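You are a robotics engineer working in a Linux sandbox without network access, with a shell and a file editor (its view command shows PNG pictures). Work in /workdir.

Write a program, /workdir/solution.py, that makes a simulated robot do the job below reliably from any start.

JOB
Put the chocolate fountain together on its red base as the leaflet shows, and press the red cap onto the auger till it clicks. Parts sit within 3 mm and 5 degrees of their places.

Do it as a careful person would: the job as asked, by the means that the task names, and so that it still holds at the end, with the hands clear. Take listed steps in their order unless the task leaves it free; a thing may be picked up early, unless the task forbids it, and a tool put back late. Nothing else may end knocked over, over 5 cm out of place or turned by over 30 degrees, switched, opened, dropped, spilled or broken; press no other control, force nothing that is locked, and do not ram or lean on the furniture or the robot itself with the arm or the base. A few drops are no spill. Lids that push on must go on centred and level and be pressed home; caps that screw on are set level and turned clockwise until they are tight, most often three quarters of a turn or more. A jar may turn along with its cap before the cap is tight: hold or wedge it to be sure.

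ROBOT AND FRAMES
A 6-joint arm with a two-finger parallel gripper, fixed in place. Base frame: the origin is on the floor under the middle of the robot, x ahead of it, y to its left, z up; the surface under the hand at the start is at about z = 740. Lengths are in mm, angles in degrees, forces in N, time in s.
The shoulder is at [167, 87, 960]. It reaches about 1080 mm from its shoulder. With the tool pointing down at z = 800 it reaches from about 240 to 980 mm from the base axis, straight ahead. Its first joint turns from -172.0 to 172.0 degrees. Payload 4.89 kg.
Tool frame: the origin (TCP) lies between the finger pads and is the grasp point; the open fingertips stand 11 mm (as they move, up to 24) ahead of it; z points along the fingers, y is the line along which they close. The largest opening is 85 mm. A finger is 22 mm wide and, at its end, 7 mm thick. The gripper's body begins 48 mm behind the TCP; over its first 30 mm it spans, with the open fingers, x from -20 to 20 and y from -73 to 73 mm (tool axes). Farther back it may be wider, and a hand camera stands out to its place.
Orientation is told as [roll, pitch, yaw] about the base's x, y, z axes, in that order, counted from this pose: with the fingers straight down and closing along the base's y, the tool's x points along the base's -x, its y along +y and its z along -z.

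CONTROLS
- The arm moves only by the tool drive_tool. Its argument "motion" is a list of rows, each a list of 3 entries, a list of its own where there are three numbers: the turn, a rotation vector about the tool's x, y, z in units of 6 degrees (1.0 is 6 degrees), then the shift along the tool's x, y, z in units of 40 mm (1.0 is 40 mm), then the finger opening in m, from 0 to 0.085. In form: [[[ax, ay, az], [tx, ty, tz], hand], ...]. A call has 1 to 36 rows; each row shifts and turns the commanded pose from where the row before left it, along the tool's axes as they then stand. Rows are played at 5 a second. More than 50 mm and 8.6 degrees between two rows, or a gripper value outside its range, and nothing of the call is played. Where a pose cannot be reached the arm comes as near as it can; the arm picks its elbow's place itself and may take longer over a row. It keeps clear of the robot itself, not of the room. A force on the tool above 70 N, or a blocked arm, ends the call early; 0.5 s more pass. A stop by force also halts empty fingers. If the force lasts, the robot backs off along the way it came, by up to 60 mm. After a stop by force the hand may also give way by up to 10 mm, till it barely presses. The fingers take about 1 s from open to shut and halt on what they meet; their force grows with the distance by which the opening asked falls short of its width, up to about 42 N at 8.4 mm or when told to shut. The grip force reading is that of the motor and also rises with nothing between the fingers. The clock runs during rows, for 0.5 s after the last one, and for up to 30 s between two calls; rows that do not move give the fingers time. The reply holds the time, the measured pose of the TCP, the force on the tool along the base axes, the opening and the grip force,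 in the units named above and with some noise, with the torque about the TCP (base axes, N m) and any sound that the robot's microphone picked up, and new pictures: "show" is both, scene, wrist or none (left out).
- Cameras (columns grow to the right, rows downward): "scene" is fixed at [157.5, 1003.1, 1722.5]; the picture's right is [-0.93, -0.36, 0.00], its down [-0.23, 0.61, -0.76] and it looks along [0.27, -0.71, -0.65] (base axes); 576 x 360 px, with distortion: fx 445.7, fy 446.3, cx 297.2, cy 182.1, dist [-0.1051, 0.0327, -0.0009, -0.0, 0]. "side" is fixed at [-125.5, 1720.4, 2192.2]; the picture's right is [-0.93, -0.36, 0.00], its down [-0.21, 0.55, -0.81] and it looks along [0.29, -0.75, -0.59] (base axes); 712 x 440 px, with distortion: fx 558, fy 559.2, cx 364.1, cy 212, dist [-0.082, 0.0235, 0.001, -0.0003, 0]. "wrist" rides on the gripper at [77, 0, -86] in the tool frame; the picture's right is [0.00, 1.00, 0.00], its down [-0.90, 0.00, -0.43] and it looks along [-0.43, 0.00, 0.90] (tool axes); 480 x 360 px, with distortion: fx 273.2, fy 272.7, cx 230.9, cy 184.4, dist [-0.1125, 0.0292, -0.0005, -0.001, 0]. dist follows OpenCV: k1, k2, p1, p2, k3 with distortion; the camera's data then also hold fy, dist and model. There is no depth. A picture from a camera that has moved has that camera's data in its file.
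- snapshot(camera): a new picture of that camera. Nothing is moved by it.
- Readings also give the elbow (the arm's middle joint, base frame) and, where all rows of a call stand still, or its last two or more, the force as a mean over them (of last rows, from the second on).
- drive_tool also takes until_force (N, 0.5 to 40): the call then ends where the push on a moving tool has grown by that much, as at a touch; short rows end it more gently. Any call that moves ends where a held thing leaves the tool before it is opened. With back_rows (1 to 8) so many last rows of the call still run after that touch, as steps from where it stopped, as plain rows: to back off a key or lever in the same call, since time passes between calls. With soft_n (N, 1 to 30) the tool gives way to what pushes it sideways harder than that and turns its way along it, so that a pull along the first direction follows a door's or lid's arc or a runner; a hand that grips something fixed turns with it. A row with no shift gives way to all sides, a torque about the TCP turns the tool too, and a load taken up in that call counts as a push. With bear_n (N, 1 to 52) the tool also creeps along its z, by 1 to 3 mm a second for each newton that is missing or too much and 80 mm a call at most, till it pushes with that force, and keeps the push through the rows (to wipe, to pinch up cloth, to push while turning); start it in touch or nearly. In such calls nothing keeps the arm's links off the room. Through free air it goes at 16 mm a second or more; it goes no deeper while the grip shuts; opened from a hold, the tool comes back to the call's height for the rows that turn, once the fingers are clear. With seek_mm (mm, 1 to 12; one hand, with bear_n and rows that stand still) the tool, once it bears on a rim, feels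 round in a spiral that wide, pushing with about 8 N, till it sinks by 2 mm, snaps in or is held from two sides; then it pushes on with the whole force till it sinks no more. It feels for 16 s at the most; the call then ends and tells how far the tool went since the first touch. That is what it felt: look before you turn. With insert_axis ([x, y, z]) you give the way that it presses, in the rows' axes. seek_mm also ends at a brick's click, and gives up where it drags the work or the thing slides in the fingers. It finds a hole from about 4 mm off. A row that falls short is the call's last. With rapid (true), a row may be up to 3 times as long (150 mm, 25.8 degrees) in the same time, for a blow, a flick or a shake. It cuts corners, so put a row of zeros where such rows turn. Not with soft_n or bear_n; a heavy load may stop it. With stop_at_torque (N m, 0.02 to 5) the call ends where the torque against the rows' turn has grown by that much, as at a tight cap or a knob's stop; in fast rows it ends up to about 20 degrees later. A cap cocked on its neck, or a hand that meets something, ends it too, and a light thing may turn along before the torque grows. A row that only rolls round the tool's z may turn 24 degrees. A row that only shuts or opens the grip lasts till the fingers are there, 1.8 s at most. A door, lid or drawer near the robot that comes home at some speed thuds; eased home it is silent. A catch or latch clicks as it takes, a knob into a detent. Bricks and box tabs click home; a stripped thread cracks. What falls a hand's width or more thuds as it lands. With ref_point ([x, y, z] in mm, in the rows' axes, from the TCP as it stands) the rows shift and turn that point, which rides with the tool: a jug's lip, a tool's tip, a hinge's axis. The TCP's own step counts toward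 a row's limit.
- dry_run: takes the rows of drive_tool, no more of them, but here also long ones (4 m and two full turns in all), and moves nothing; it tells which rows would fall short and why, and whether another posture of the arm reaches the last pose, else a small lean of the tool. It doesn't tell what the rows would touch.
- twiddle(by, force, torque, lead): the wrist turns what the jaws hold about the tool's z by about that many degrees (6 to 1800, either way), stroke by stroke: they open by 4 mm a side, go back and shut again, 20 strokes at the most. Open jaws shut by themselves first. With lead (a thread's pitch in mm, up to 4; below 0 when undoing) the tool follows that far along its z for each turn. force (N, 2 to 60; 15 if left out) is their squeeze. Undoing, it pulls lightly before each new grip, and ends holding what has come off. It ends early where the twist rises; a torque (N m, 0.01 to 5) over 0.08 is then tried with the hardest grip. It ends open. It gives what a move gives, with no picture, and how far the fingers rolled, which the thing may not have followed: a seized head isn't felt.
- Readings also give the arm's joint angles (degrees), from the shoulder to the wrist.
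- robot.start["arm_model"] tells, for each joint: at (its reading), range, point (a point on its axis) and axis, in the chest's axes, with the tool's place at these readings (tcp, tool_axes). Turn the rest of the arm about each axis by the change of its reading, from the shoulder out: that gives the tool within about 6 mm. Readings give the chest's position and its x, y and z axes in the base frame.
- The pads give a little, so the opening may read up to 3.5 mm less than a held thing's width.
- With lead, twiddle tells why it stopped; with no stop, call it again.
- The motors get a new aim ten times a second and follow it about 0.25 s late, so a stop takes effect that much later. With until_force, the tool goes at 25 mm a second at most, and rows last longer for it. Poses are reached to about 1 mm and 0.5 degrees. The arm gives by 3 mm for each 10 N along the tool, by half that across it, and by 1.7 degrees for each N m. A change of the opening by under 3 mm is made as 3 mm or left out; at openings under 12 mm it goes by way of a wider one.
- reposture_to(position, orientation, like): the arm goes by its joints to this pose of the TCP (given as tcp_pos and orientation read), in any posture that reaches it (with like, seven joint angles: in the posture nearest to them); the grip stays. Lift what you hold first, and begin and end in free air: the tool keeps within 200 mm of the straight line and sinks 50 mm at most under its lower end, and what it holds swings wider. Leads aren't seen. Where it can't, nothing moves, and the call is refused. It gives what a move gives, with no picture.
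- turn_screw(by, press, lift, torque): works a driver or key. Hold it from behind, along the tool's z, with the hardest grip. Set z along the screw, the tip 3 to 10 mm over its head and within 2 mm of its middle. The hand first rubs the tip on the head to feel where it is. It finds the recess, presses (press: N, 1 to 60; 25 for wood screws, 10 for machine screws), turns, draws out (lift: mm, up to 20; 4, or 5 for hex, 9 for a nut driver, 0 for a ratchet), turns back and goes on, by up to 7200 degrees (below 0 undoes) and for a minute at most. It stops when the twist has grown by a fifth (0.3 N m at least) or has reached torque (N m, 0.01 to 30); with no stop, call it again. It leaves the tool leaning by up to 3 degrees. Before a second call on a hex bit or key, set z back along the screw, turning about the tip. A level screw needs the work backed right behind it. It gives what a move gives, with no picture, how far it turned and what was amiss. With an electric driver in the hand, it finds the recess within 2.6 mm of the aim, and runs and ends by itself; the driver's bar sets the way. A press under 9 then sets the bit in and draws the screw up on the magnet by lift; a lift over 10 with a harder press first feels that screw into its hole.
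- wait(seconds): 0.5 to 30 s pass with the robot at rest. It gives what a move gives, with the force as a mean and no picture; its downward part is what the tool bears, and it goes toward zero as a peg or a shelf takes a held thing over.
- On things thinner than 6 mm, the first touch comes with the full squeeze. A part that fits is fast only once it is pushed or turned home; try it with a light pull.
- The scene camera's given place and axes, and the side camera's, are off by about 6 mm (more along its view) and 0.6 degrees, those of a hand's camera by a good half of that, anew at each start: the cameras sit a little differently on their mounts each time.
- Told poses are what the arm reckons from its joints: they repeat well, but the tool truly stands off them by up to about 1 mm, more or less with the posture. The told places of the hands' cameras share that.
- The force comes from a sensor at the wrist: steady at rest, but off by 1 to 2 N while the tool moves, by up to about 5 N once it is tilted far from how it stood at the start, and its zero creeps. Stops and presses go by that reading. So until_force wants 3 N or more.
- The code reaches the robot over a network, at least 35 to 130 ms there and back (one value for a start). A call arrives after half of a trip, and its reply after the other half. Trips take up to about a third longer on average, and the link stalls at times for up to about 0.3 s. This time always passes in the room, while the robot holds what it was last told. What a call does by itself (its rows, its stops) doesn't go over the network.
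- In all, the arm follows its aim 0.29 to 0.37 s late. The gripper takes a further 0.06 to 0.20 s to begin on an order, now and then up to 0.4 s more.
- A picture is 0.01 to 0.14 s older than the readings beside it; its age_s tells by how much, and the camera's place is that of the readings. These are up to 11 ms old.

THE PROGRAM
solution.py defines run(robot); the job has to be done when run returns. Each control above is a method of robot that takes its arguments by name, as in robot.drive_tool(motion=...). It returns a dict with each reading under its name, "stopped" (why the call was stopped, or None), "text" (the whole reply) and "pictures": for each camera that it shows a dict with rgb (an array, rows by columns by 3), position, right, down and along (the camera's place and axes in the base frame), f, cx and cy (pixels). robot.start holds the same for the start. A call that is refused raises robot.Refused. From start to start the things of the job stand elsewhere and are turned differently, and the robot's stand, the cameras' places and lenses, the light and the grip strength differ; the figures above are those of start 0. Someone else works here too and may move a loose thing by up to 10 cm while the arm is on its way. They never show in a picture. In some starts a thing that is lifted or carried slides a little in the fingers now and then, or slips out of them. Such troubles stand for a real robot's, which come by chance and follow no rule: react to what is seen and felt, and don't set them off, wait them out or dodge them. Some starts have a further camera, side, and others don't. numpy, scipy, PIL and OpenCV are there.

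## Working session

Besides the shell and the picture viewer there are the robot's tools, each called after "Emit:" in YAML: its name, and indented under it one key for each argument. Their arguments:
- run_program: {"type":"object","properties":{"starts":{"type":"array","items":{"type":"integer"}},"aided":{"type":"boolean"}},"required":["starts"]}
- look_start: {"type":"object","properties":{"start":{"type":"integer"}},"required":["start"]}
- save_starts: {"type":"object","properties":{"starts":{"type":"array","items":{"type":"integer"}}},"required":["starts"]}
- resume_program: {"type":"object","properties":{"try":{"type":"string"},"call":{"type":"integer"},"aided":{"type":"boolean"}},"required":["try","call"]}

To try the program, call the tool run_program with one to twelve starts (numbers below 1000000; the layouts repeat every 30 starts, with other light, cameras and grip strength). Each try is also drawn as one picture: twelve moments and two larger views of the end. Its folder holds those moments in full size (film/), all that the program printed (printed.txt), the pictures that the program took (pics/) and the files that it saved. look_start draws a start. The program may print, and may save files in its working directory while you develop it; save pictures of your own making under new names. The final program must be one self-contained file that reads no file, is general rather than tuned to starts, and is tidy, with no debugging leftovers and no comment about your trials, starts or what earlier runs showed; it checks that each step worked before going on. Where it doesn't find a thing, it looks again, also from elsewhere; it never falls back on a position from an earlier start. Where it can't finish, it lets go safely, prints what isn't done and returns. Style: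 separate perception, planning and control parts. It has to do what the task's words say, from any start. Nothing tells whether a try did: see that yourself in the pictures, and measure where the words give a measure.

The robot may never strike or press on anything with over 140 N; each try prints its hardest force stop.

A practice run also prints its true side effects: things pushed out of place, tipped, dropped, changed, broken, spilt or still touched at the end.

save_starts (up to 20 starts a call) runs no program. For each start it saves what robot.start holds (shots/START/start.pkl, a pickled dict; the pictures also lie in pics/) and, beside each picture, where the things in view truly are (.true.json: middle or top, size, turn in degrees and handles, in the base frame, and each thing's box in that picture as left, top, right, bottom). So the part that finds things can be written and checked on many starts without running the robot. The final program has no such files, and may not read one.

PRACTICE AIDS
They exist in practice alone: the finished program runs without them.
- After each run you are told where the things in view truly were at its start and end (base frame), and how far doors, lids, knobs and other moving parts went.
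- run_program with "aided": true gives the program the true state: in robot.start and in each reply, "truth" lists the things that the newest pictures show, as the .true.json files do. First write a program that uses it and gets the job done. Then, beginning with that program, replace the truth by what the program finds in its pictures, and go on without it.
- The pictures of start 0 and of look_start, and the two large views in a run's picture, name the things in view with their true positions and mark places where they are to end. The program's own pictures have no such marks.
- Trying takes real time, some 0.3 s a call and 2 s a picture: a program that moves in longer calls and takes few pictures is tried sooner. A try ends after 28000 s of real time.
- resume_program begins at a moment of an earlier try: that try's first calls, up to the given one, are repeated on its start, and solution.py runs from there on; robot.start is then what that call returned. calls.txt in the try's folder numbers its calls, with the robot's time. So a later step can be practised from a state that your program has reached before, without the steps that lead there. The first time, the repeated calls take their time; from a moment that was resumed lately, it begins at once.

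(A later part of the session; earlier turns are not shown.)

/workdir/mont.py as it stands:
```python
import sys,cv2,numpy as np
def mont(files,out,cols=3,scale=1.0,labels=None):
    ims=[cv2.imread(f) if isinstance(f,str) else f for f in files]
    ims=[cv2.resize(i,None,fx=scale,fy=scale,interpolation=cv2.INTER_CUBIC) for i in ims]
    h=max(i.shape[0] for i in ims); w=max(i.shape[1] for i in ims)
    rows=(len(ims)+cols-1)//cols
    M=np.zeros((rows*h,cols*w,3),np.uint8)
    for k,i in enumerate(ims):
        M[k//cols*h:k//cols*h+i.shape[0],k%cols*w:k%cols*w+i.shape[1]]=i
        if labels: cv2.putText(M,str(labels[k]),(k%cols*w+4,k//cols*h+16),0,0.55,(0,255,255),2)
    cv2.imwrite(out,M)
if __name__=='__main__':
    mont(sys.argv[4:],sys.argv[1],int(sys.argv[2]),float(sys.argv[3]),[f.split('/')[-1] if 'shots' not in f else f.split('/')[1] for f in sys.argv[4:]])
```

View /workdir/v/a.png

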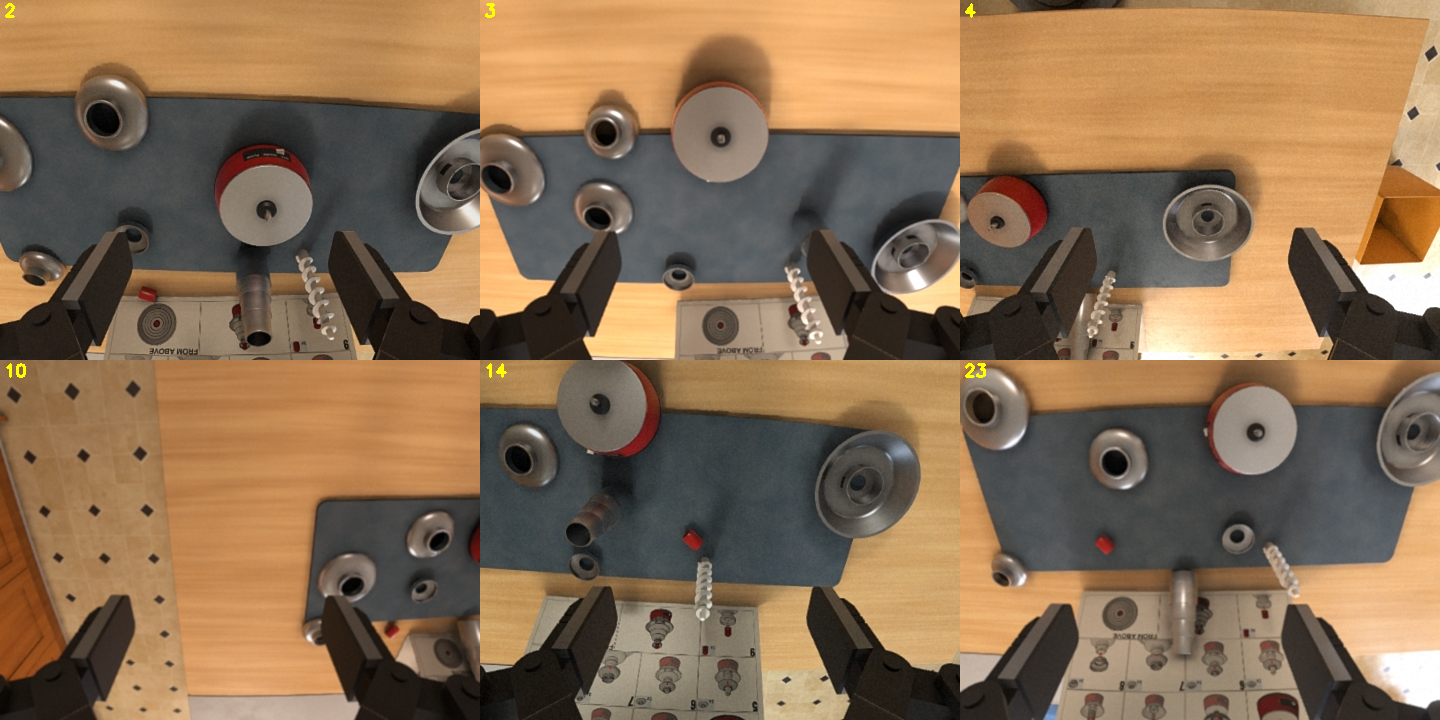

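View /workdir/v/b.png

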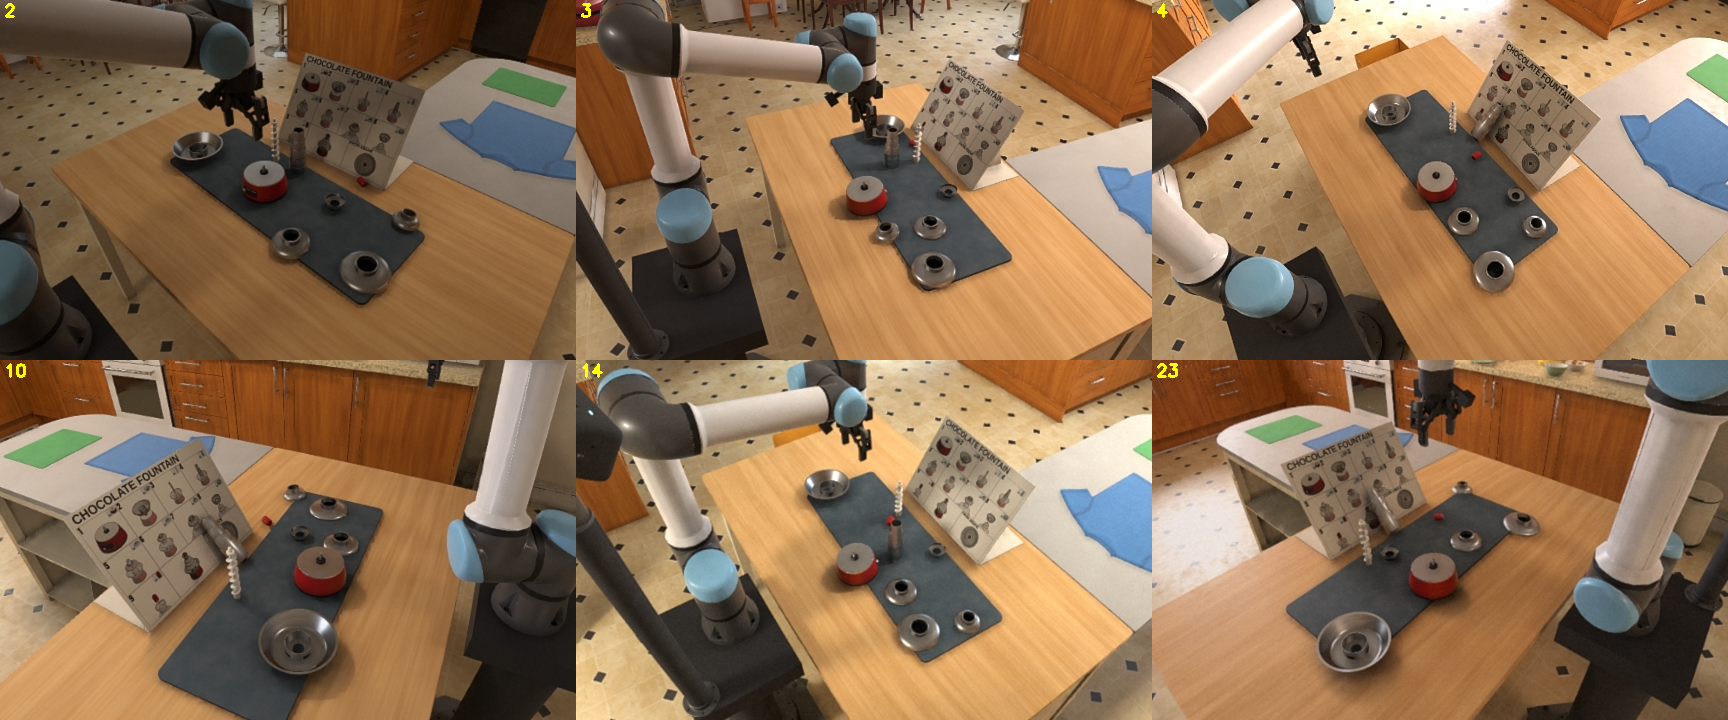

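```bash
cd /workdir; mkdir -p dev; cat > dev/lib0.py <<'E'
import numpy as np, cv2, pickle, os, json
from scipy.spatial.transform import Rotation as Rot
R0=np.diag([-1.,1.,-1.])
def R_of(o): return Rot.from_euler('xyz',o,degrees=True).as_matrix()@R0
def o_of(R): return Rot.from_matrix(R@R0).as_euler('xyz',degrees=True)
def unit(v): v=np.array(v,float); return v/np.linalg.norm(v)
CAMP=np.array([77.,0,-86]); CAMR=np.array([[0,1,0],[-0.9024,0,-0.4309],[-0.4309,0,0.9024]]).T
class Arm:
    def __init__(s,robot):
        s.r=robot; s.take(robot.start); s.hand=0.085; s.n=0
    def take(s,d):
        s.d=d; s.p=np.array(d['tcp_pos'],float); s.R=R_of(d['orientation']); return d
    def rows(s,p,R,step=40,ang=7,hand=None,p0=None,R0_=None):
        p0=s.p if p0 is None else p0; Ra=s.R if R0_ is None else R0_
        rv=Rot.from_matrix(Ra.T@R).as_rotvec(degrees=True)
        n=int(max(1,np.ceil(np.linalg.norm(p-p0)/step),np.ceil(np.linalg.norm(rv)/ang)))
        out=[]
        for i in range(n):
            Ri=Ra@Rot.from_rotvec(rv*i/n,degrees=True).as_matrix()
            out.append([list(map(float,rv/n/6)),list(map(float,Ri.T@(p-p0)/n/40)),s.hand if hand is None else hand])
        return out
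    def go(s,p,R=None,step=40,hand=None,still=2,**k):
        R=s.R if R is None else R
        if hand is not None: s.hand=hand
        rows=s.rows(np.array(p,float),R,step)+[[[0,0,0],[0,0,0],s.hand]]*still
        while rows:
            d=s.take(s.r.drive_tool(motion=rows[:36],**k)); rows=rows[36:]
            if d['stopped']: print('STOP',d['stopped']); break
        return d
    def snap(s,name,cam='wrist'):
        d=s.r.snapshot(camera=cam); pic=d['pictures'][cam]
        pickle.dump(dict(pic=pic,p=s.p,R=s.R,truth=d.get('truth'),w=s.d['grip_width']),open(name+'.pkl','wb'))
        cv2.imwrite(name+'.png',pic['rgb'][:,:,::-1]); return pic
def look_pose(target,dist,along,right):
    a=unit(along); r=np.array(right,float); r=unit(r-a*(r@a)); d=np.cross(a,r)
    Rc=np.array([r,d,a]).T; R=Rc@CAMR.T
    u,_,vt=np.linalg.svd(R); R=u@vt
    return np.array(target,float)-a*dist-R@CAMP,R
E
cat > dev/e1.py <<'E'
def run(robot):
    a=Arm(robot)
    print(os.getcwd())
    T={t['name']:t for t in robot.start['truth']['things']} if isinstance(robot.start['truth'],dict) else {t['name']:t for t in robot.start['truth']}
    print(list(T))
    L=np.array([1001,19,873.])
    nrm=unit([-0.8,0,0.6])
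    up=np.array([0.6,0,0.8])
    k=0
    for dy,du,dist in [(0,10,330),(-100,90,200),(100,90,200),(100,10,200),(-100,10,200)]:
        p,R=look_pose(L+np.array([0,dy,0])+up*du,dist,-nrm,[0,1,0])
        d=a.go(p,R); print(p.round(1),o_of(R).round(1),d['tcp_pos'],d['orientation'],d['joint angles'])
        a.snap('leaf%d'%k); k+=1
    print(d['text'])
E
cat dev/lib0.py dev/e1.py > solution.py
```

```text
(no output)
```

Emit:
run_program:
  starts: [2]
  aided: true

```text
start 2: the program ran to its end; ended at 12 s after 10 calls; force stops 0; side effects: none; picture: runs/003_start2/film.png
truly, at the start (base frame, mm): fountain base middle [681.0, 62.0, 793.0], turned -91.0 degrees; fountain basin middle [664.0, 349.0, 767.0], turned -118.0 degrees; auger middle [802.0, 135.0, 825.0], turned -92.0 degrees; fountain tower middle [813.0, 53.0, 820.0], turned -69.0 degrees; large tier middle [627.0, -314.0, 764.0], turned 39.0 degrees; middle tier middle [579.0, -129.0, 764.0], turned 63.0 degrees; small tier middle [836.0, -305.0, 763.0], turned 106.0 degrees; fountain crown middle [759.0, -127.0, 760.0], turned 85.0 degrees; auger cap middle [893.0, -128.0, 751.0], turned 156.0 degrees; dark draining board middle [702.0, 14.0, 754.0], turned -92.0 degrees; fountain leaflet middle [1001.0, 19.0, 873.0], turned -89.0 degrees
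truly, at the end (base frame, mm): fountain base middle [681.0, 62.0, 793.0], turned -91.0 degrees; fountain basin middle [664.0, 349.0, 767.0], turned -118.0 degrees; auger middle [802.0, 135.0, 825.0], turned -92.0 degrees; fountain tower middle [813.0, 53.0, 820.0], turned -69.0 degrees; large tier middle [627.0, -314.0, 764.0], turned 39.0 degrees; middle tier middle [579.0, -129.0, 764.0], turned 63.0 degrees; small tier middle [836.0, -305.0, 763.0], turned 106.0 degrees; fountain crown middle [759.0, -127.0, 760.0], turned 85.0 degrees; auger cap middle [893.0, -128.0, 751.0], turned 156.0 degrees; fountain leaflet middle [1001.0, 19.0, 873.0], turned -89.0 degrees; dark draining board middle [702.0, 14.0, 754.0], turned -92.0 degrees
/workdir/runs/003_start2
['fountain base', 'fountain basin', 'auger', 'fountain tower', 'large tier', 'middle tier', 'small tier', 'fountain crown', 'auger cap', 'dark draining board', 'fountain leaflet']
[ 851.1   19.  1038.5] [  0.  -27.6   0. ] [850.8, 19.1, 1038.8] [0.0, -27.7, 0.0] [-9.7, 28.9, 0.0, 79.7, 135.9, 85.5, -8.7]
[1003.1  -81.  1024.5] [  0.  -27.6   0. ] [1003.1, -81.2, 1024.2] [0.0, -27.7, 0.0] [-14.8, 53.8, 0.0, 38.7, 119.4, 83.2, -13.2]
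[1003.1  119.  1024.5] [  0.  -27.6   0. ] [1002.7, 119.6, 1024.2] [-0.1, -27.7, 0.0] [-1.0, 55.0, 0.0, 36.8, 119.4, 89.6, -0.9]
[955.1 119.  960.5] [  0.  -27.6   0. ] [954.7, 118.8, 960.8] [0.1, -27.2, 0.0] [-1.1, 48.3, 0.0, 58.4, 133.9, 89.4, -1.0]
[955.1 -81.  960.5] [  0.  -27.6   0. ] [955.7, -81.3, 959.9] [0.1, -27.7, 0.0] [-15.8, 47.4, 0.0, 60.2, 134.4, 82.6, -14.0]
t: 11.6
tcp_pos: [955.7, -81.3, 959.9]
orientation: [0.1, -27.7, 0.0]
force: [0.6, 0.0, -0.3]
mean force: [0.58, -0.12, -0.18]
torque: [0.0, 0.06, -0.04]
grip_width: 85.3
grasp_force: 0.1
joint angles: [-15.8, 47.4, 0.0, 60.2, 134.4, 82.6, -14.0]
elbow: [363.0, -77.9, 1248.0]
joints allow a turn about the tool's z of: [190.0, -160.0]
chest position: [-0.1, 0.0, 960.0]
chest axes: [[1.0, -0.0001, 0.0], [0.0001, 1.0, 0.0], [0.0, 0.0, 1.0]]
```

```bash
cd /workdir; ls runs/003_start2 runs/003_start2/*/; cat runs/003_start2/calls.txt | cut -c1-200; python3 mont.py v/a.png 2 2 runs/003_start2/leaf{1,2,3,4}.png;  python3 mont.py v/b.png 1 3 runs/003_start2/leaf0.png
```

```text
runs/003_start2:
calls.txt
film
film.png
leaf0.pkl
leaf0.png
leaf1.pkl
leaf1.png
leaf2.pkl
leaf2.png
leaf3.pkl
leaf3.png
leaf4.pkl
leaf4.png
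pics
printed.txt
solution.py

runs/003_start2/film/:
00_0s.png
01_0s.png
02_5s.png
03_5s.png
04_5s.png
05_5s.png
06_12s.png
07_12s.png
08_12s.png
09_12s.png
10_12s.png
11_12s.png

runs/003_start2/pics/:
000_scene.json
000_scene.png
000_side.json
000_side.png
000_wrist.json
000_wrist.png
002_wrist.json
002_wrist.png
004_wrist.json
004_wrist.png
007_wrist.json
007_wrist.png
009_wrist.json
009_wrist.png
012_wrist.json
012_wrist.png
1 2.6 s drive_tool
2 2.7 s snapshot
3 4.9 s drive_tool
4 5.0 s snapshot
5 7.5 s drive_tool
6 7.6 s snapshot
7 9.2 s drive_tool
8 9.4 s snapshot
9 11.6 s drive_tool
10 11.7 s snapshot
```

View /workdir/v/b.png

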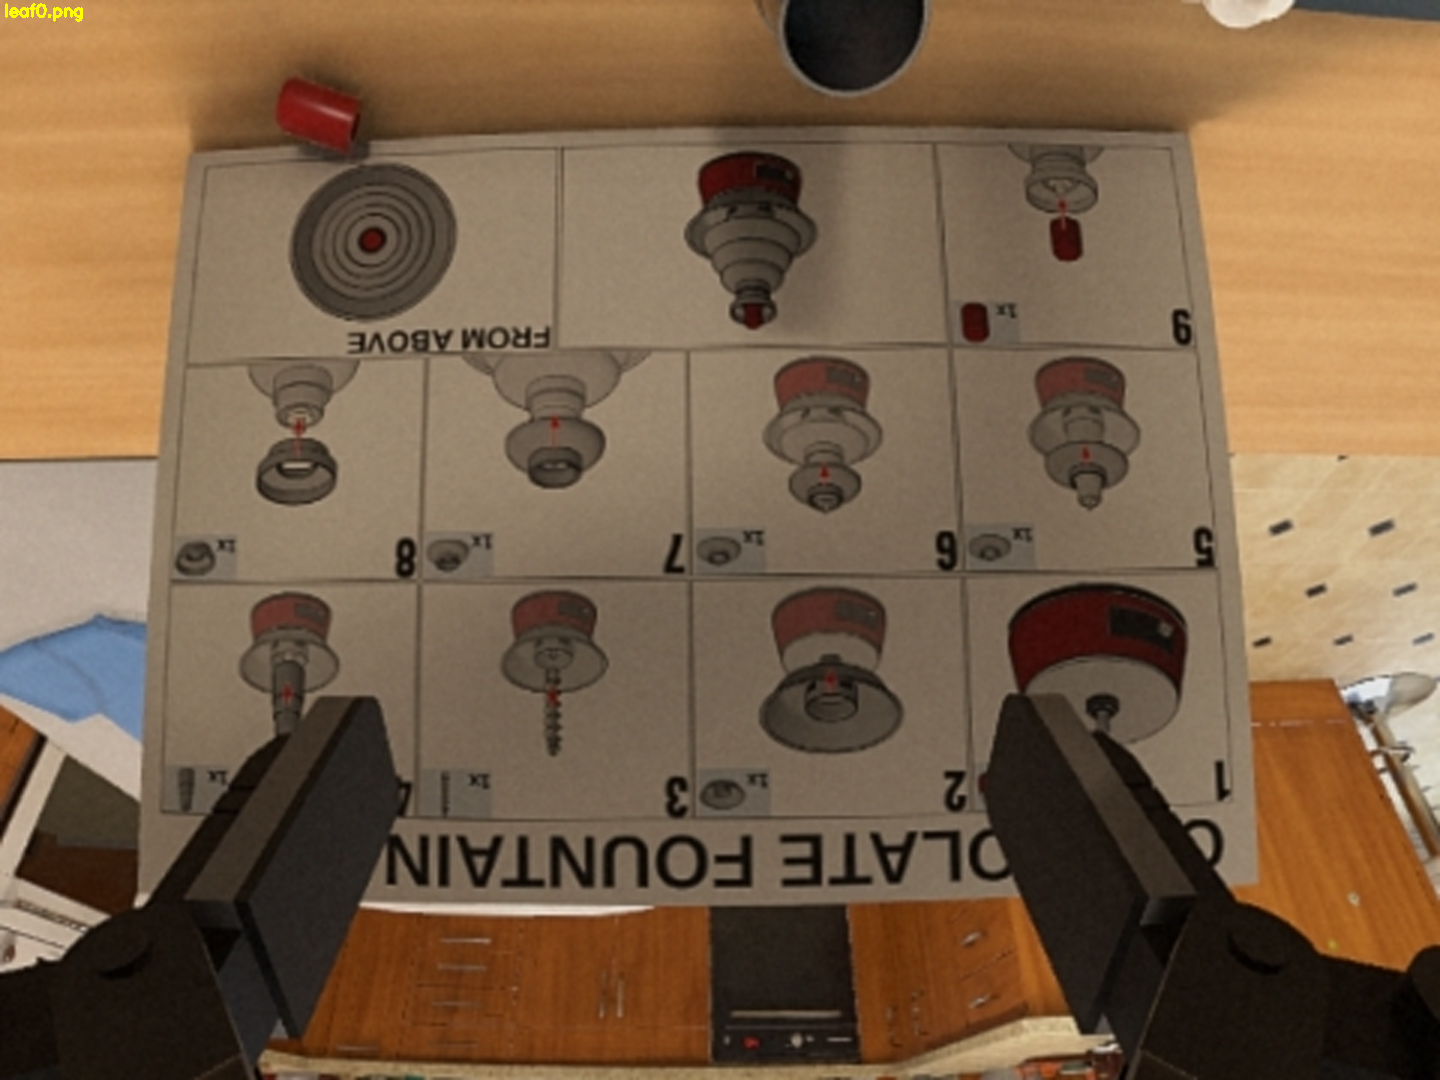

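```bash
cd /workdir; python3 -c "
from mont import *
mont([cv2.imread('runs/003_start2/leaf%d.png'%k)[:250][::-1,::-1].copy() for k in (2,1,3,4)],'v/a.png',2,2)"
```

```text
(no output)
```

View /workdir/v/a.png

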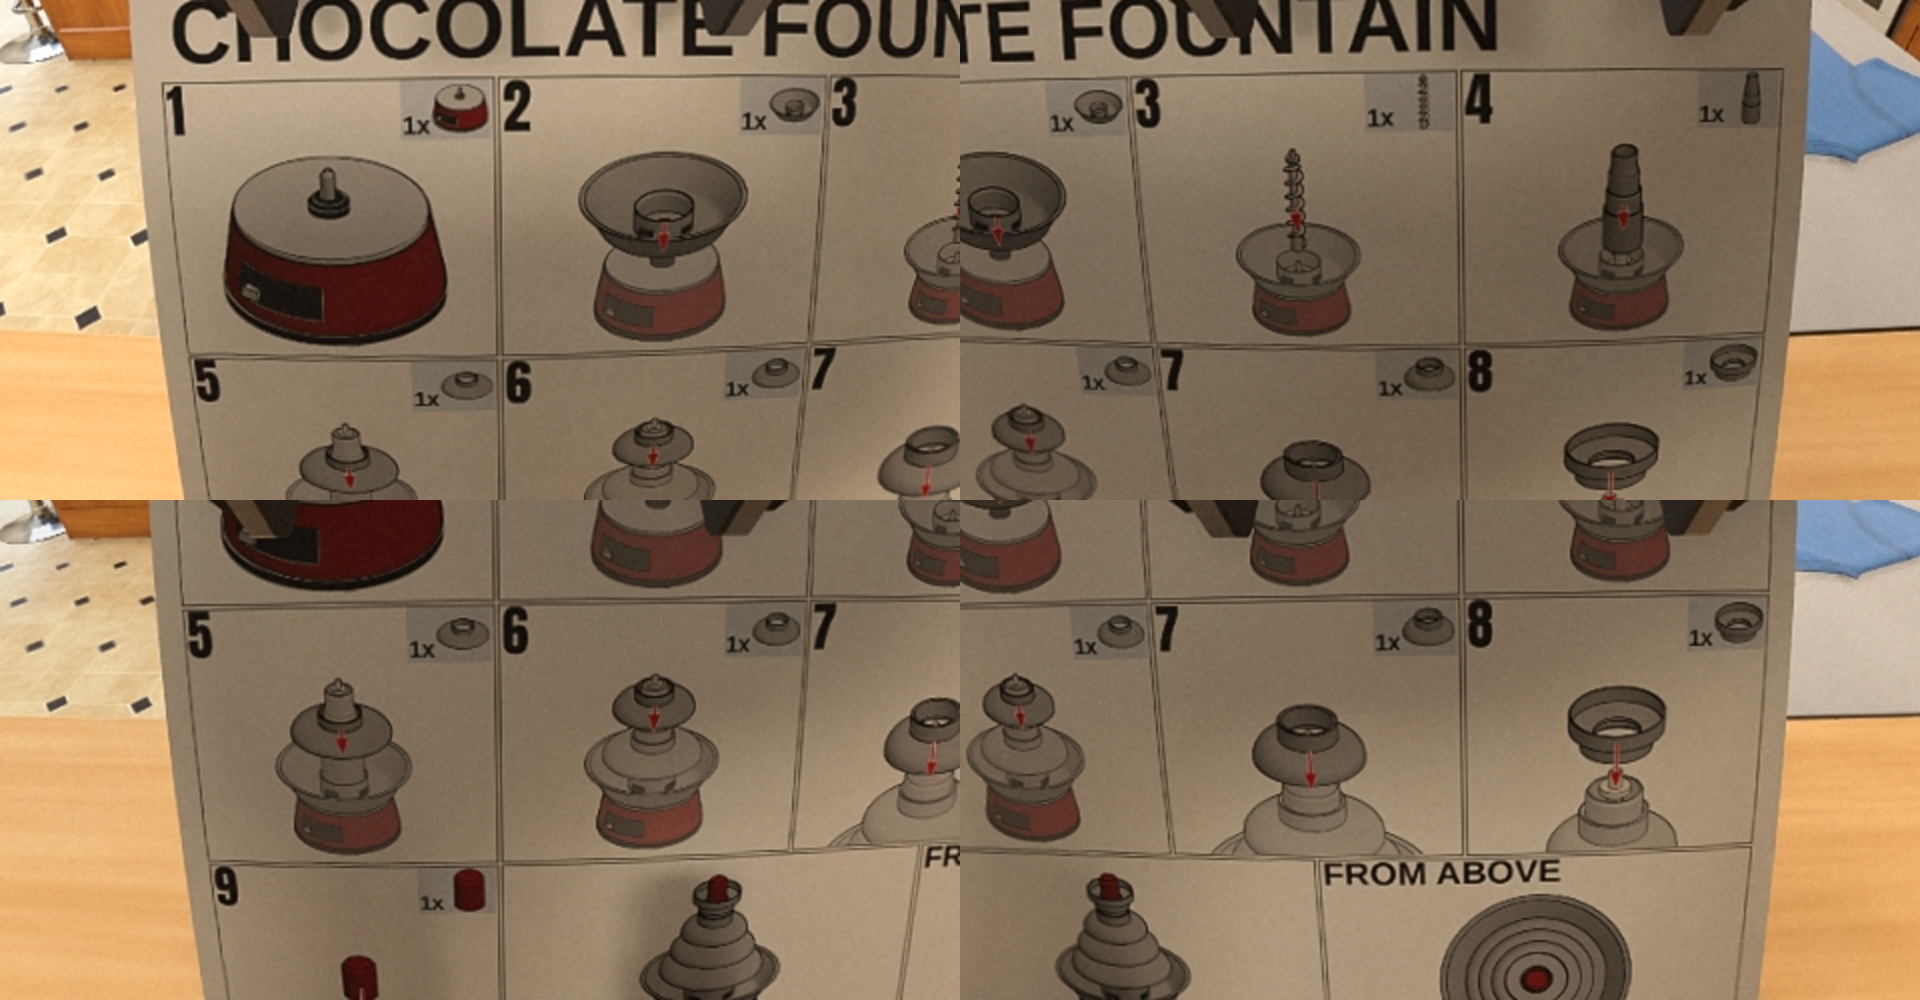

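```bash
cd /workdir; cat > dev/e2.py <<'E'
def run(robot):
    a=Arm(robot)
    a.go([600,0,1150],R0); d=robot.snapshot(camera='scene')
    T={}
    for tr in (robot.start['truth'],d['truth']):
        for t in (tr['things'] if isinstance(tr,dict) else tr): T[t['name']]=t
    print(d['truth'])
    def view(name,tgt,dist,along,right=[0,1,0]):
        p,R=look_pose(tgt,dist,along,right)
        a.go([a.p[0],a.p[1],max(a.p[2],980)],still=0)
        a.go([p[0],p[1],max(p[2],980)],R,still=0)
        d=a.go(p,R); print(name,p.round(1),o_of(R).round(1),d['tcp_pos'],d['orientation'])
        a.snap(name)
    for n,key,dist in [('fountain base','base',200),('fountain basin','basin',190),('large tier','lt',170),('middle tier','mt',160),('small tier','st',160),('fountain crown','cr',160),('auger cap','cap',150),('fountain tower','tw',160),('auger','au',160)]:
        t=T[n]; c=np.array(t['centre']); top=np.array([c[0],c[1],t['foot_top_z'][1]])
        view(key+'_top',top,dist,[0,0,-1])
        view(key+'_obl',c,dist+40 if key in('tw','au') else dist,[0.8,0,-0.6] if key in ('tw','au') else [0.64,0,-0.77])
E
cat dev/lib0.py dev/e2.py > solution.py
```

```text
(no output)
```

Emit:
run_program:
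  starts: [7]
  aided: true

```text
start 7: the program ran to its end; ended at 100 s after 74 calls; force stops 0; side effects: none; picture: runs/004_start7/film.png
truly, at the start (base frame, mm): fountain base middle [659.0, 33.0, 793.0], turned -92.0 degrees; fountain basin middle [627.0, 256.0, 767.0], turned -170.0 degrees; auger middle [803.0, 154.0, 825.0], turned -92.0 degrees; fountain tower middle [806.0, 234.0, 820.0], turned -92.0 degrees; large tier middle [649.0, -316.0, 764.0], turned -103.0 degrees; middle tier middle [561.0, -122.0, 764.0], turned -22.0 degrees; small tier middle [775.0, -271.0, 764.0], turned -92.0 degrees; fountain crown middle [748.0, -172.0, 760.0], turned 94.0 degrees; auger cap middle [788.0, -4.0, 760.0], turned -149.0 degrees
truly, at the end (base frame, mm): fountain base middle [659.0, 33.0, 793.0], turned -92.0 degrees; fountain basin middle [627.0, 256.0, 767.0], turned -170.0 degrees; auger middle [803.0, 154.0, 825.0], turned -92.0 degrees; fountain tower middle [806.0, 234.0, 820.0], turned -92.0 degrees; large tier middle [649.0, -316.0, 764.0], turned -103.0 degrees; middle tier middle [561.0, -122.0, 764.0], turned -22.0 degrees; small tier middle [775.0, -271.0, 764.0], turned -92.0 degrees; fountain crown middle [748.0, -172.0, 760.0], turned 94.0 degrees; auger cap middle [788.0, -4.0, 760.0], turned -149.0 degrees; dark draining board middle [704.0, 32.0, 754.0], turned -92.0 degrees; fountain leaflet middle [978.0, 26.0, 873.0], turned -90.0 degrees
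yaw': -92.0, 'tilt': 0, 'foot_top_z': [749.0, 891.0]}, {'name': 'large tier', 'centre': [649.0, -316.0, 764.0], 'size': [120.0, 120.0, 30.0], 'yaw': -103.0, 'tilt': 0, 'foot_top_z': [749.0, 779.0]}, {'name': 'middle tier', 'centre': [561.0, -122.0, 764.0], 'size': [98.0, 98.0, 30.0], 'yaw': -22.0, 'tilt': 0, 'foot_top_z': [749.0, 779.0]}, {'name': 'small tier', 'centre': [775.0, -271.0, 764.0], 'size': [76.0, 76.0, 30.0], 'yaw': -92.0, 'tilt': 0, 'foot_top_z': [749.0, 779.0]}, {'name': 'fountain crown', 'centre': [748.0, -172.0, 760.0], 'size': [54.0, 54.0, 22.0], 'yaw': 94.0, 'tilt': 0, 'foot_top_z': [749.0, 771.0]}, {'name': 'auger cap', 'centre': [788.0, -4.0, 760.0], 'size': [22.0, 22.0, 28.0], 'yaw': -149.0, 'tilt': 90, 'foot_top_z': [749.0, 771.0]}, {'name': 'dark draining board', 'centre': [704.0, 32.0, 754.0], 'size': [760.0, 280.0, 29.0], 'yaw': -92.0, 'tilt': 0, 'foot_top_z': [740.0, 769.0]}]
base_top [691.4  33.  926.2] [ 0.  25.5  0. ] [691.6, 33.0, 925.9] [0.3, 25.5, 0.1]
base_obl [626.9  33.  882.3] [  0.  -14.2   0. ] [627.7, 33.0, 882.1] [0.0, -14.4, 0.0]
basin_top [659.4 256.  864.2] [ 0.  25.5  0. ] [659.6, 255.8, 864.2] [-0.3, 25.6, -0.1]
basin_obl [601.3 256.  848.6] [  0.  -14.2   0. ] [600.8, 255.2, 848.5] [-0.1, -14.2, 0.1]
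lt_top [ 681.4 -316.   838.2] [ 0.  25.5  0. ] [681.3, -316.2, 838.5] [0.1, 25.5, 0.3]
lt_obl [ 636.1 -316.   830.3] [  0.  -14.2   0. ] [635.5, -316.2, 830.1] [0.0, -14.1, 0.1]
mt_top [ 593.4 -122.   828.2] [ 0.  25.5  0. ] [594.0, -122.3, 828.0] [0.3, 25.6, -0.1]
mt_obl [ 554.5 -122.   822.6] [  0.  -14.2   0. ] [554.6, -121.5, 822.7] [0.1, -14.4, -0.1]
st_top [ 807.4 -271.   828.2] [ 0.  25.5  0. ] [806.2, -270.9, 828.6] [-0.1, 25.9, 0.1]
st_obl [ 768.5 -271.   822.6] [  0.  -14.2   0. ] [768.7, -270.7, 822.6] [0.1, -14.2, 0.0]
cr_top [ 780.4 -172.   820.2] [ 0.  25.5  0. ] [780.8, -171.8, 821.0] [-0.2, 25.5, -0.3]
cr_obl [ 741.5 -172.   818.6] [  0.  -14.2   0. ] [742.1, -171.6, 818.7] [-0.1, -14.4, 0.1]
cap_top [820.4  -4.  810.2] [ 0.  25.5  0. ] [820.5, -4.1, 810.0] [0.2, 25.6, 0.1]
cap_obl [787.9  -4.  810.9] [  0.  -14.2   0. ] [788.0, -3.6, 810.7] [-0.1, -14.4, 0.1]
tw_top [838.4 234.  940.2] [ 0.  25.5  0. ] [829.8, 197.9, 976.6] [0.2, 19.4, 0.0]
tw_obl [754.1 234.  899.5] [  0.  -27.6   0. ] [753.8, 233.1, 898.7] [0.2, -27.8, -0.1]
au_top [835.4 154.  950.2] [ 0.  25.5  0. ] [827.5, 158.0, 974.5] [0.1, 21.8, -0.2]
au_obl [751.1 154.  904.5] [  0.  -27.6   0. ] [751.3, 154.1, 903.9] [-0.1, -27.6, -0.1]
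```

```bash
cd /workdir; python3 -c "
from mont import *
r='runs/004_start7/'
def c(n,w=140): return cv2.imread(r+n+'.png')[184-w:184+w,231-w:231+w].copy()
mont([c(n+'_'+v) for v in('top','obl') for n in ('base','basin','lt')],'v/a.png',3,2.2)
mont([c(n+'_'+v,80) for v in('top','obl') for n in ('mt','st','cr','cap')],'v/b.png',4,3)
mont([c(n+'_'+v) for n in ('tw','au') for v in('top','obl')],'v/c.png',2,2.5)
"
```

```text
(no output)
```

View /workdir/v/a.png

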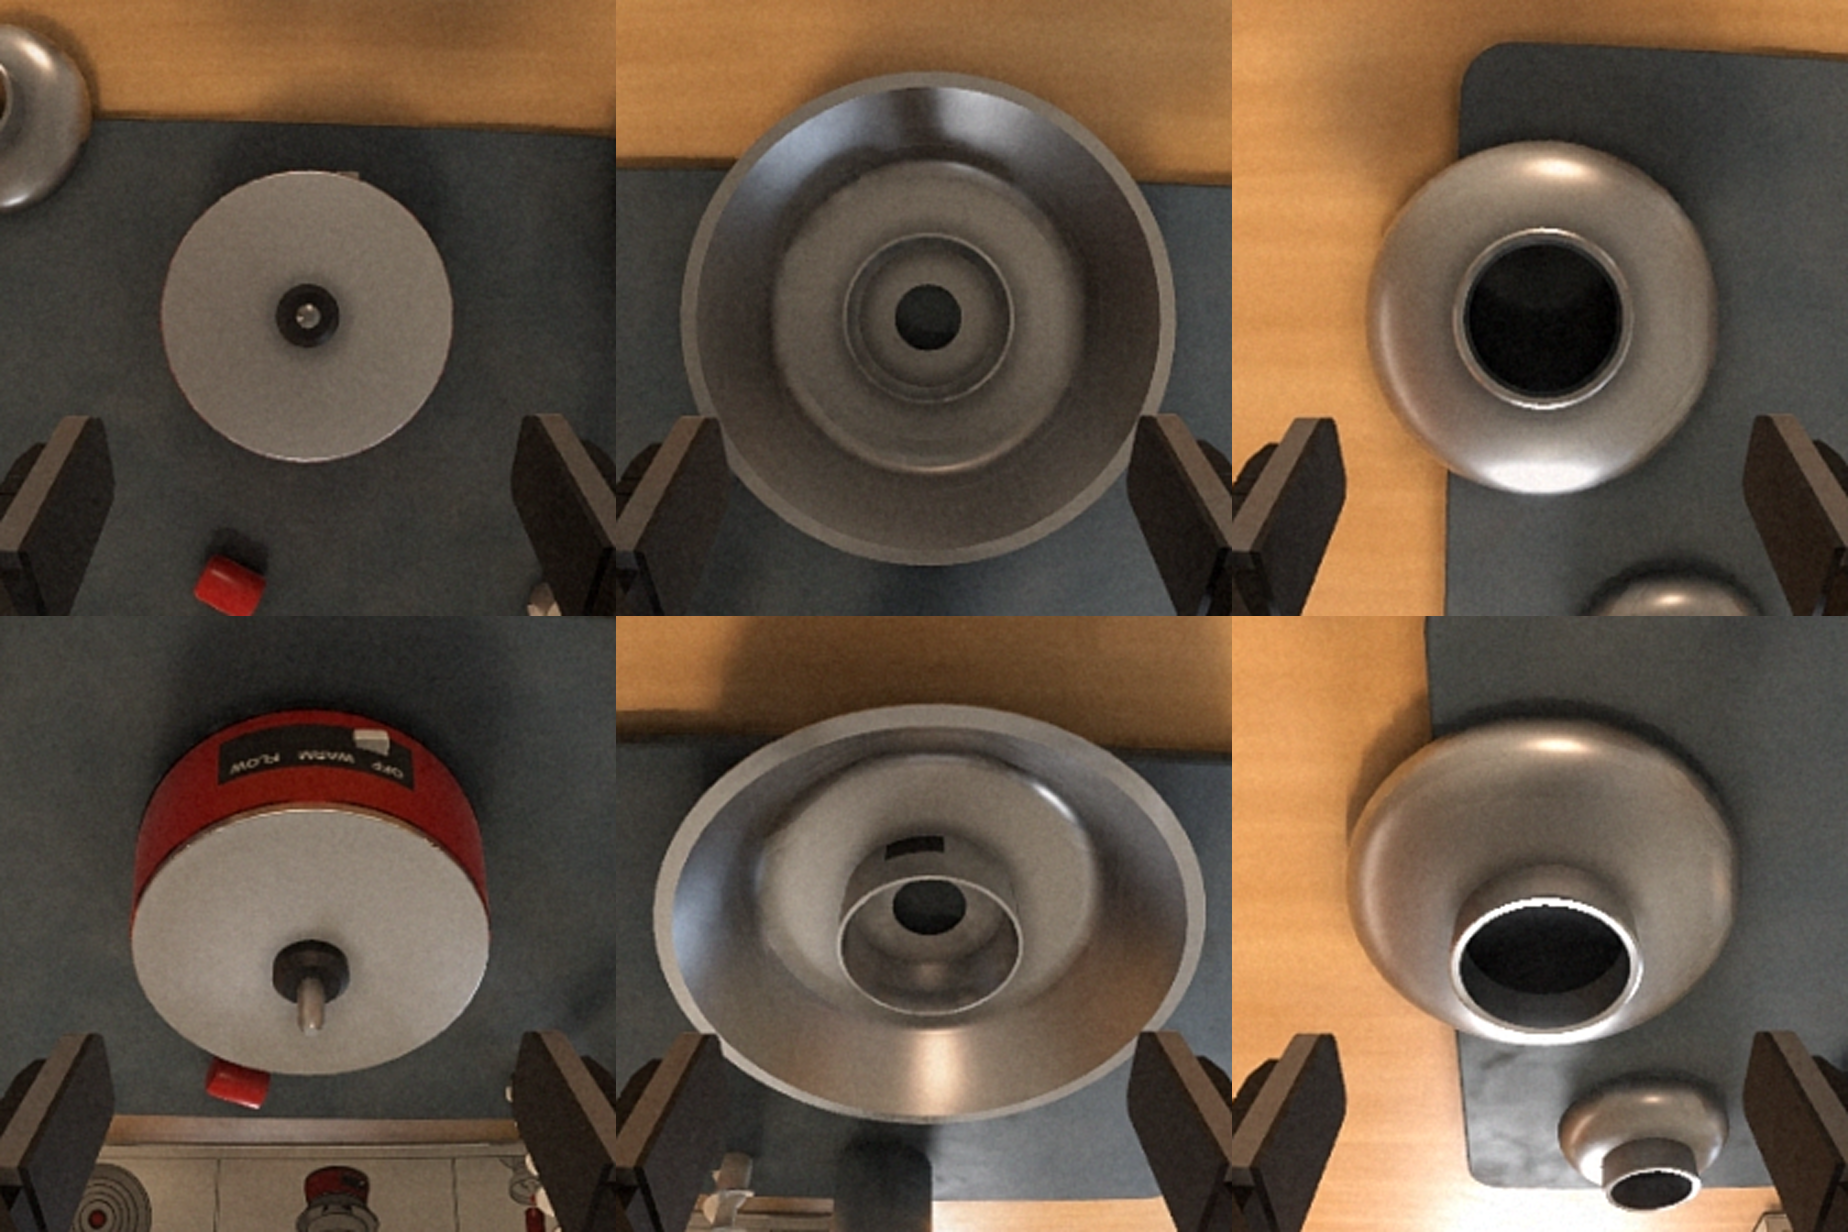

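View /workdir/v/b.png

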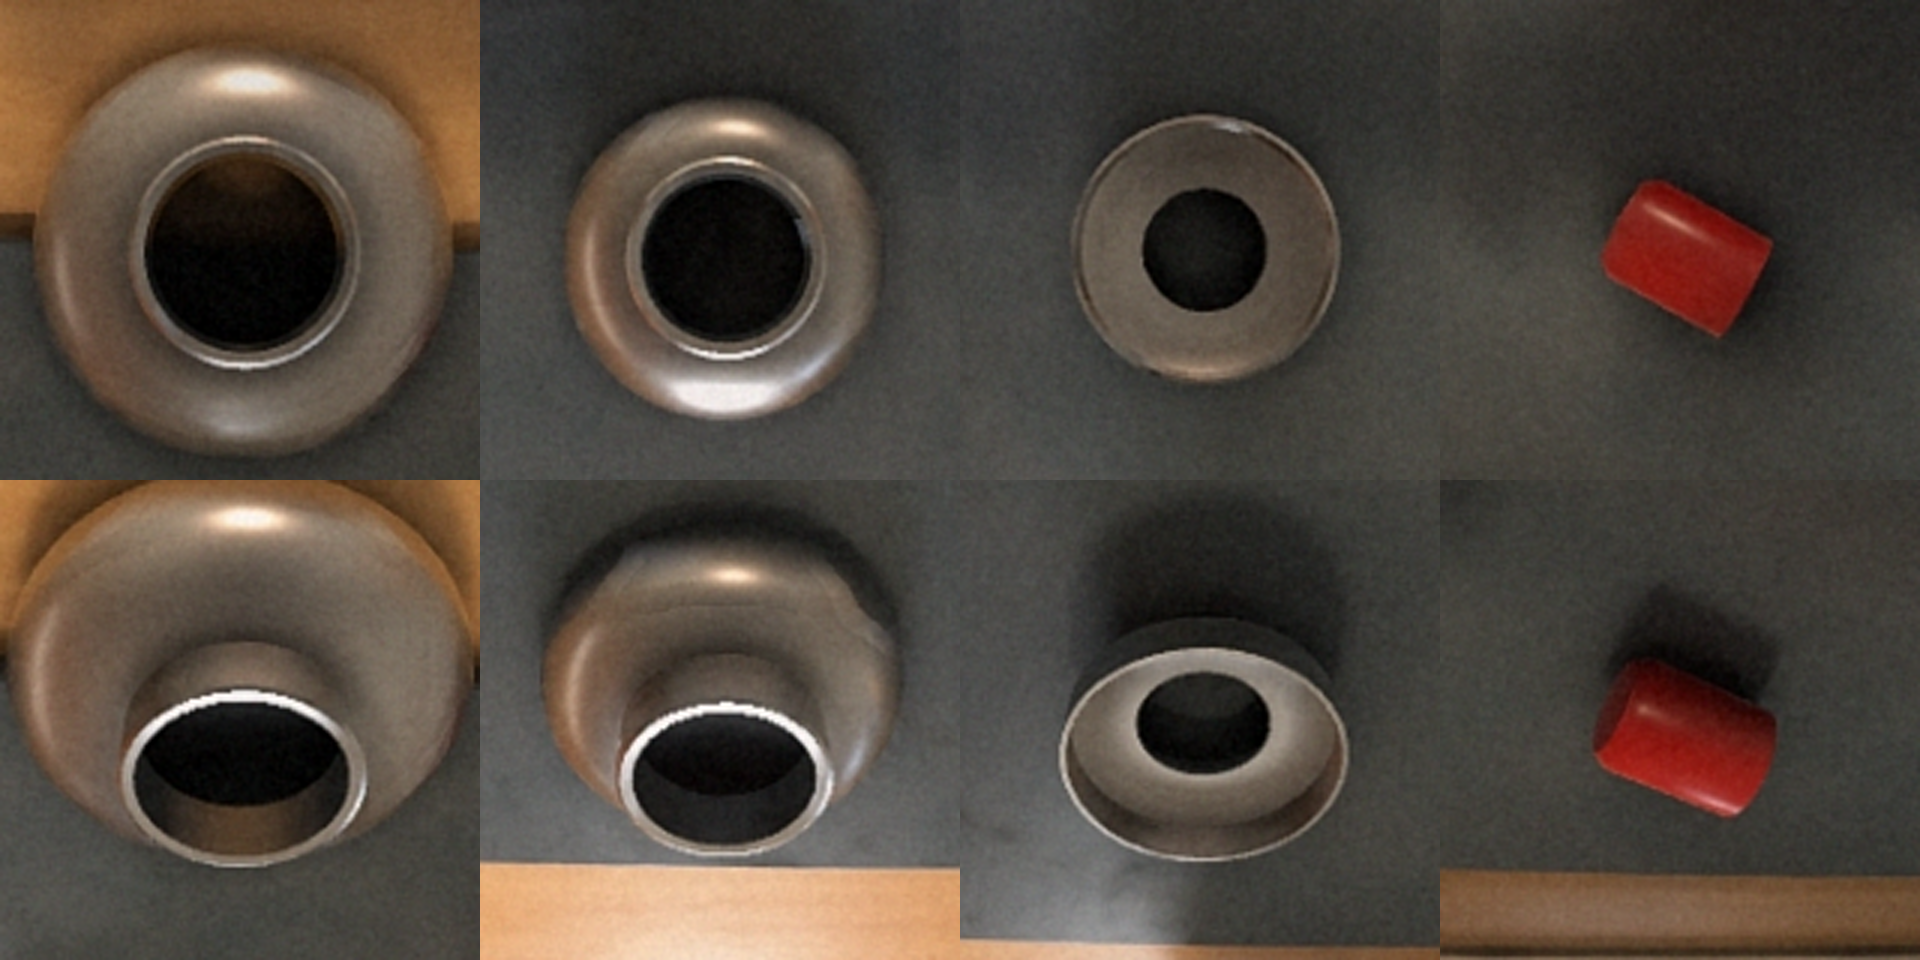

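View /workdir/v/c.png

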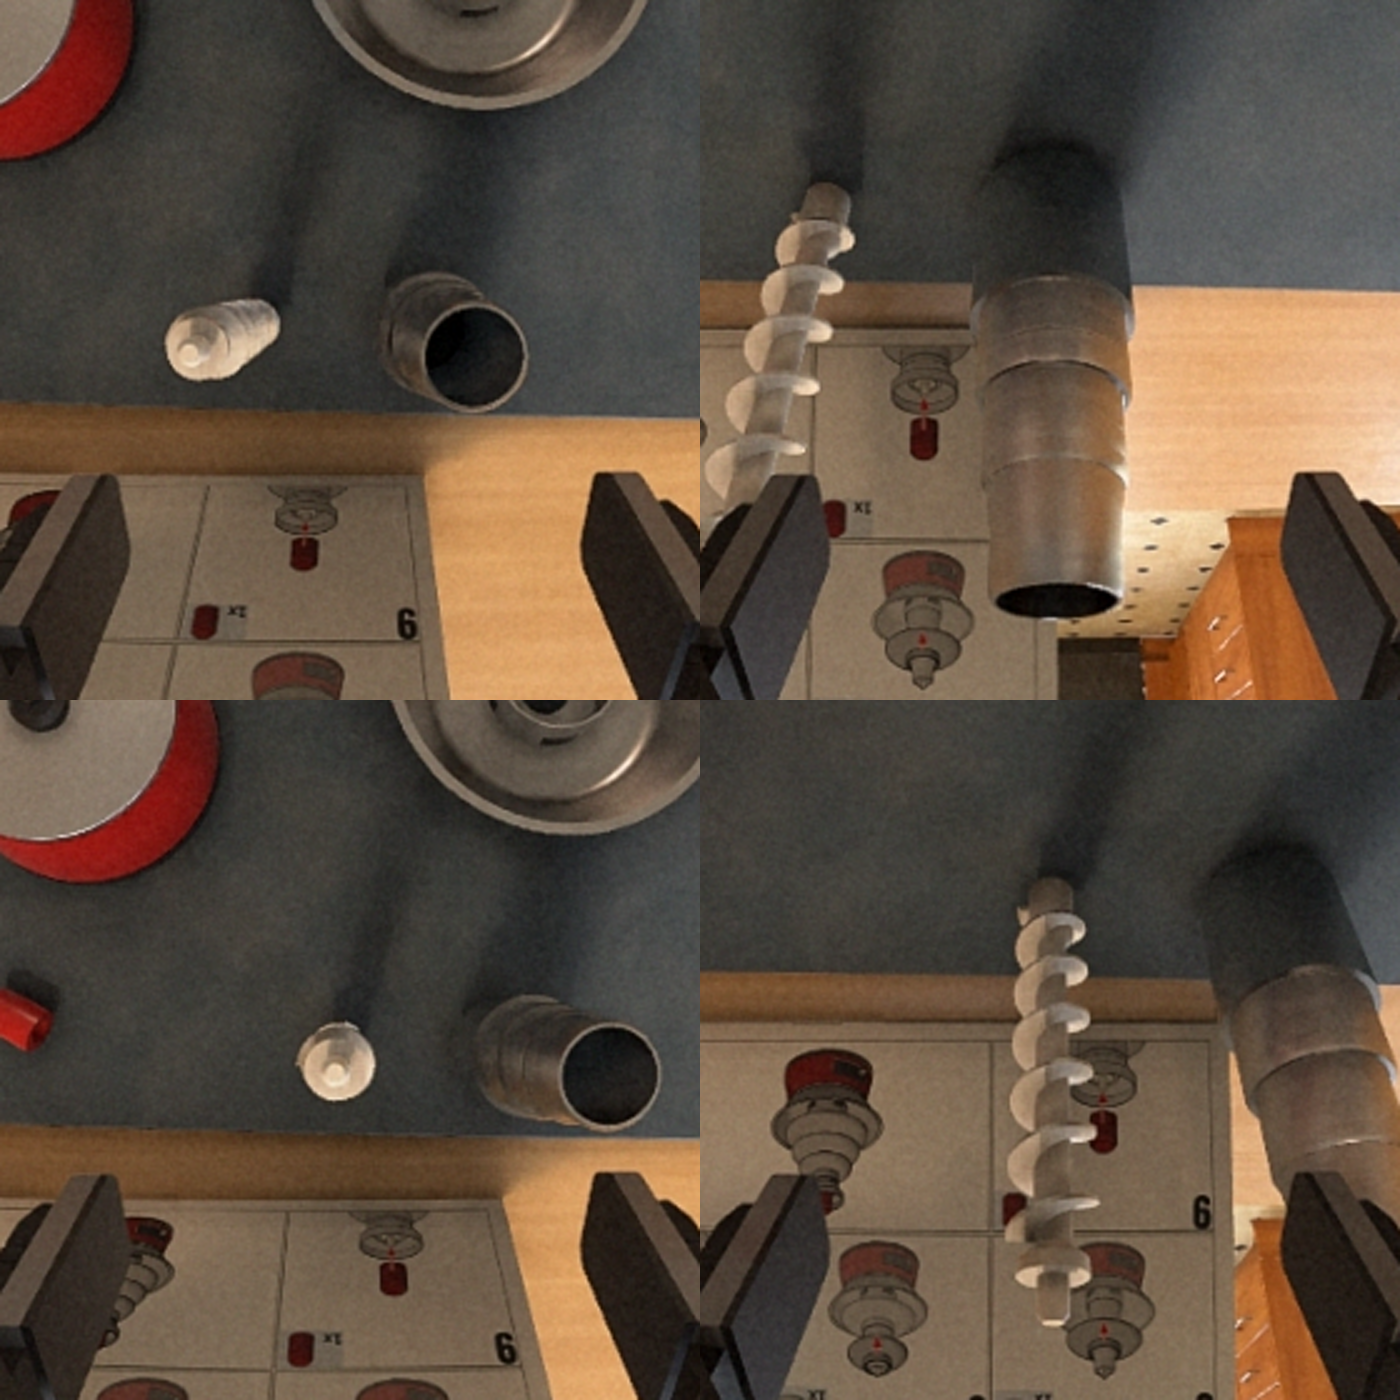

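```bash
cd /workdir; cat > dev/e3.py <<'E'
def run(robot):
    a=Arm(robot)
    def view(name,tgt,dist,az,el):
        az,el=np.radians([az,el])
        along=[np.cos(az)*np.cos(el),np.sin(az)*np.cos(el),-np.sin(el)]
        p,R=look_pose(tgt,dist,along,[-np.sin(az),np.cos(az),0])
        a.go([a.p[0],a.p[1],max(a.p[2],1000)],still=0)
        a.go([p[0],p[1],max(p[2],1000)],R,still=0)
        d=a.go(p,R,still=4); print(name,p.round(1),o_of(R).round(1),d['tcp_pos'],d['orientation'])
        a.snap(name)
    view('base_s',[659,33,800],220,0,8)
    view('base_s2',[659,33,830],140,0,15)
    view('basin_s',[627,256,767],230,20,10)
    view('basin_s2',[627,256,770],170,20,35)
    view('mt_s',[561,-122,764],180,-20,12)
    view('lt_s',[649,-316,764],190,-20,12)
    view('tw_s',[806,234,835],165,-35,5)
    view('au_s',[803,154,850],150,-10,5)
    view('au_s2',[803,154,790],150,-5,25)
    view('st_s',[775,-271,764],160,-20,22)
    view('cr_s',[748,-172,760],150,-20,15)
    view('cap_s',[788,-4,760],150,-75,40)
    view('cap_s2',[788,-4,760],150,60,35)
    a.go([a.p[0],a.p[1],1050]); a.go([450,-50,1000],R_of([0,20,0]))
    for w in (85,70,55,40,25,10,0):
        d=a.go(a.p,hand=w/1000,still=5); print(w,d['grip_width'],d['grasp_force']); a.snap('fing%d'%w)
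    sc=robot.start['pictures']['scene']; c=sc['position']+sc['along']*330+sc['down']*60
    print(c)
    for k,(o,w) in enumerate([([0,0,0],85),([0,0,0],50),([0,0,80],50)]):
        d=a.go(c,R_of(o),hand=w/1000,still=5); print(d['tcp_pos'],d['orientation']); a.snap('grip%d'%k,'scene')
E
cat dev/lib0.py dev/e3.py > solution.py
```

```text
(no output)
```

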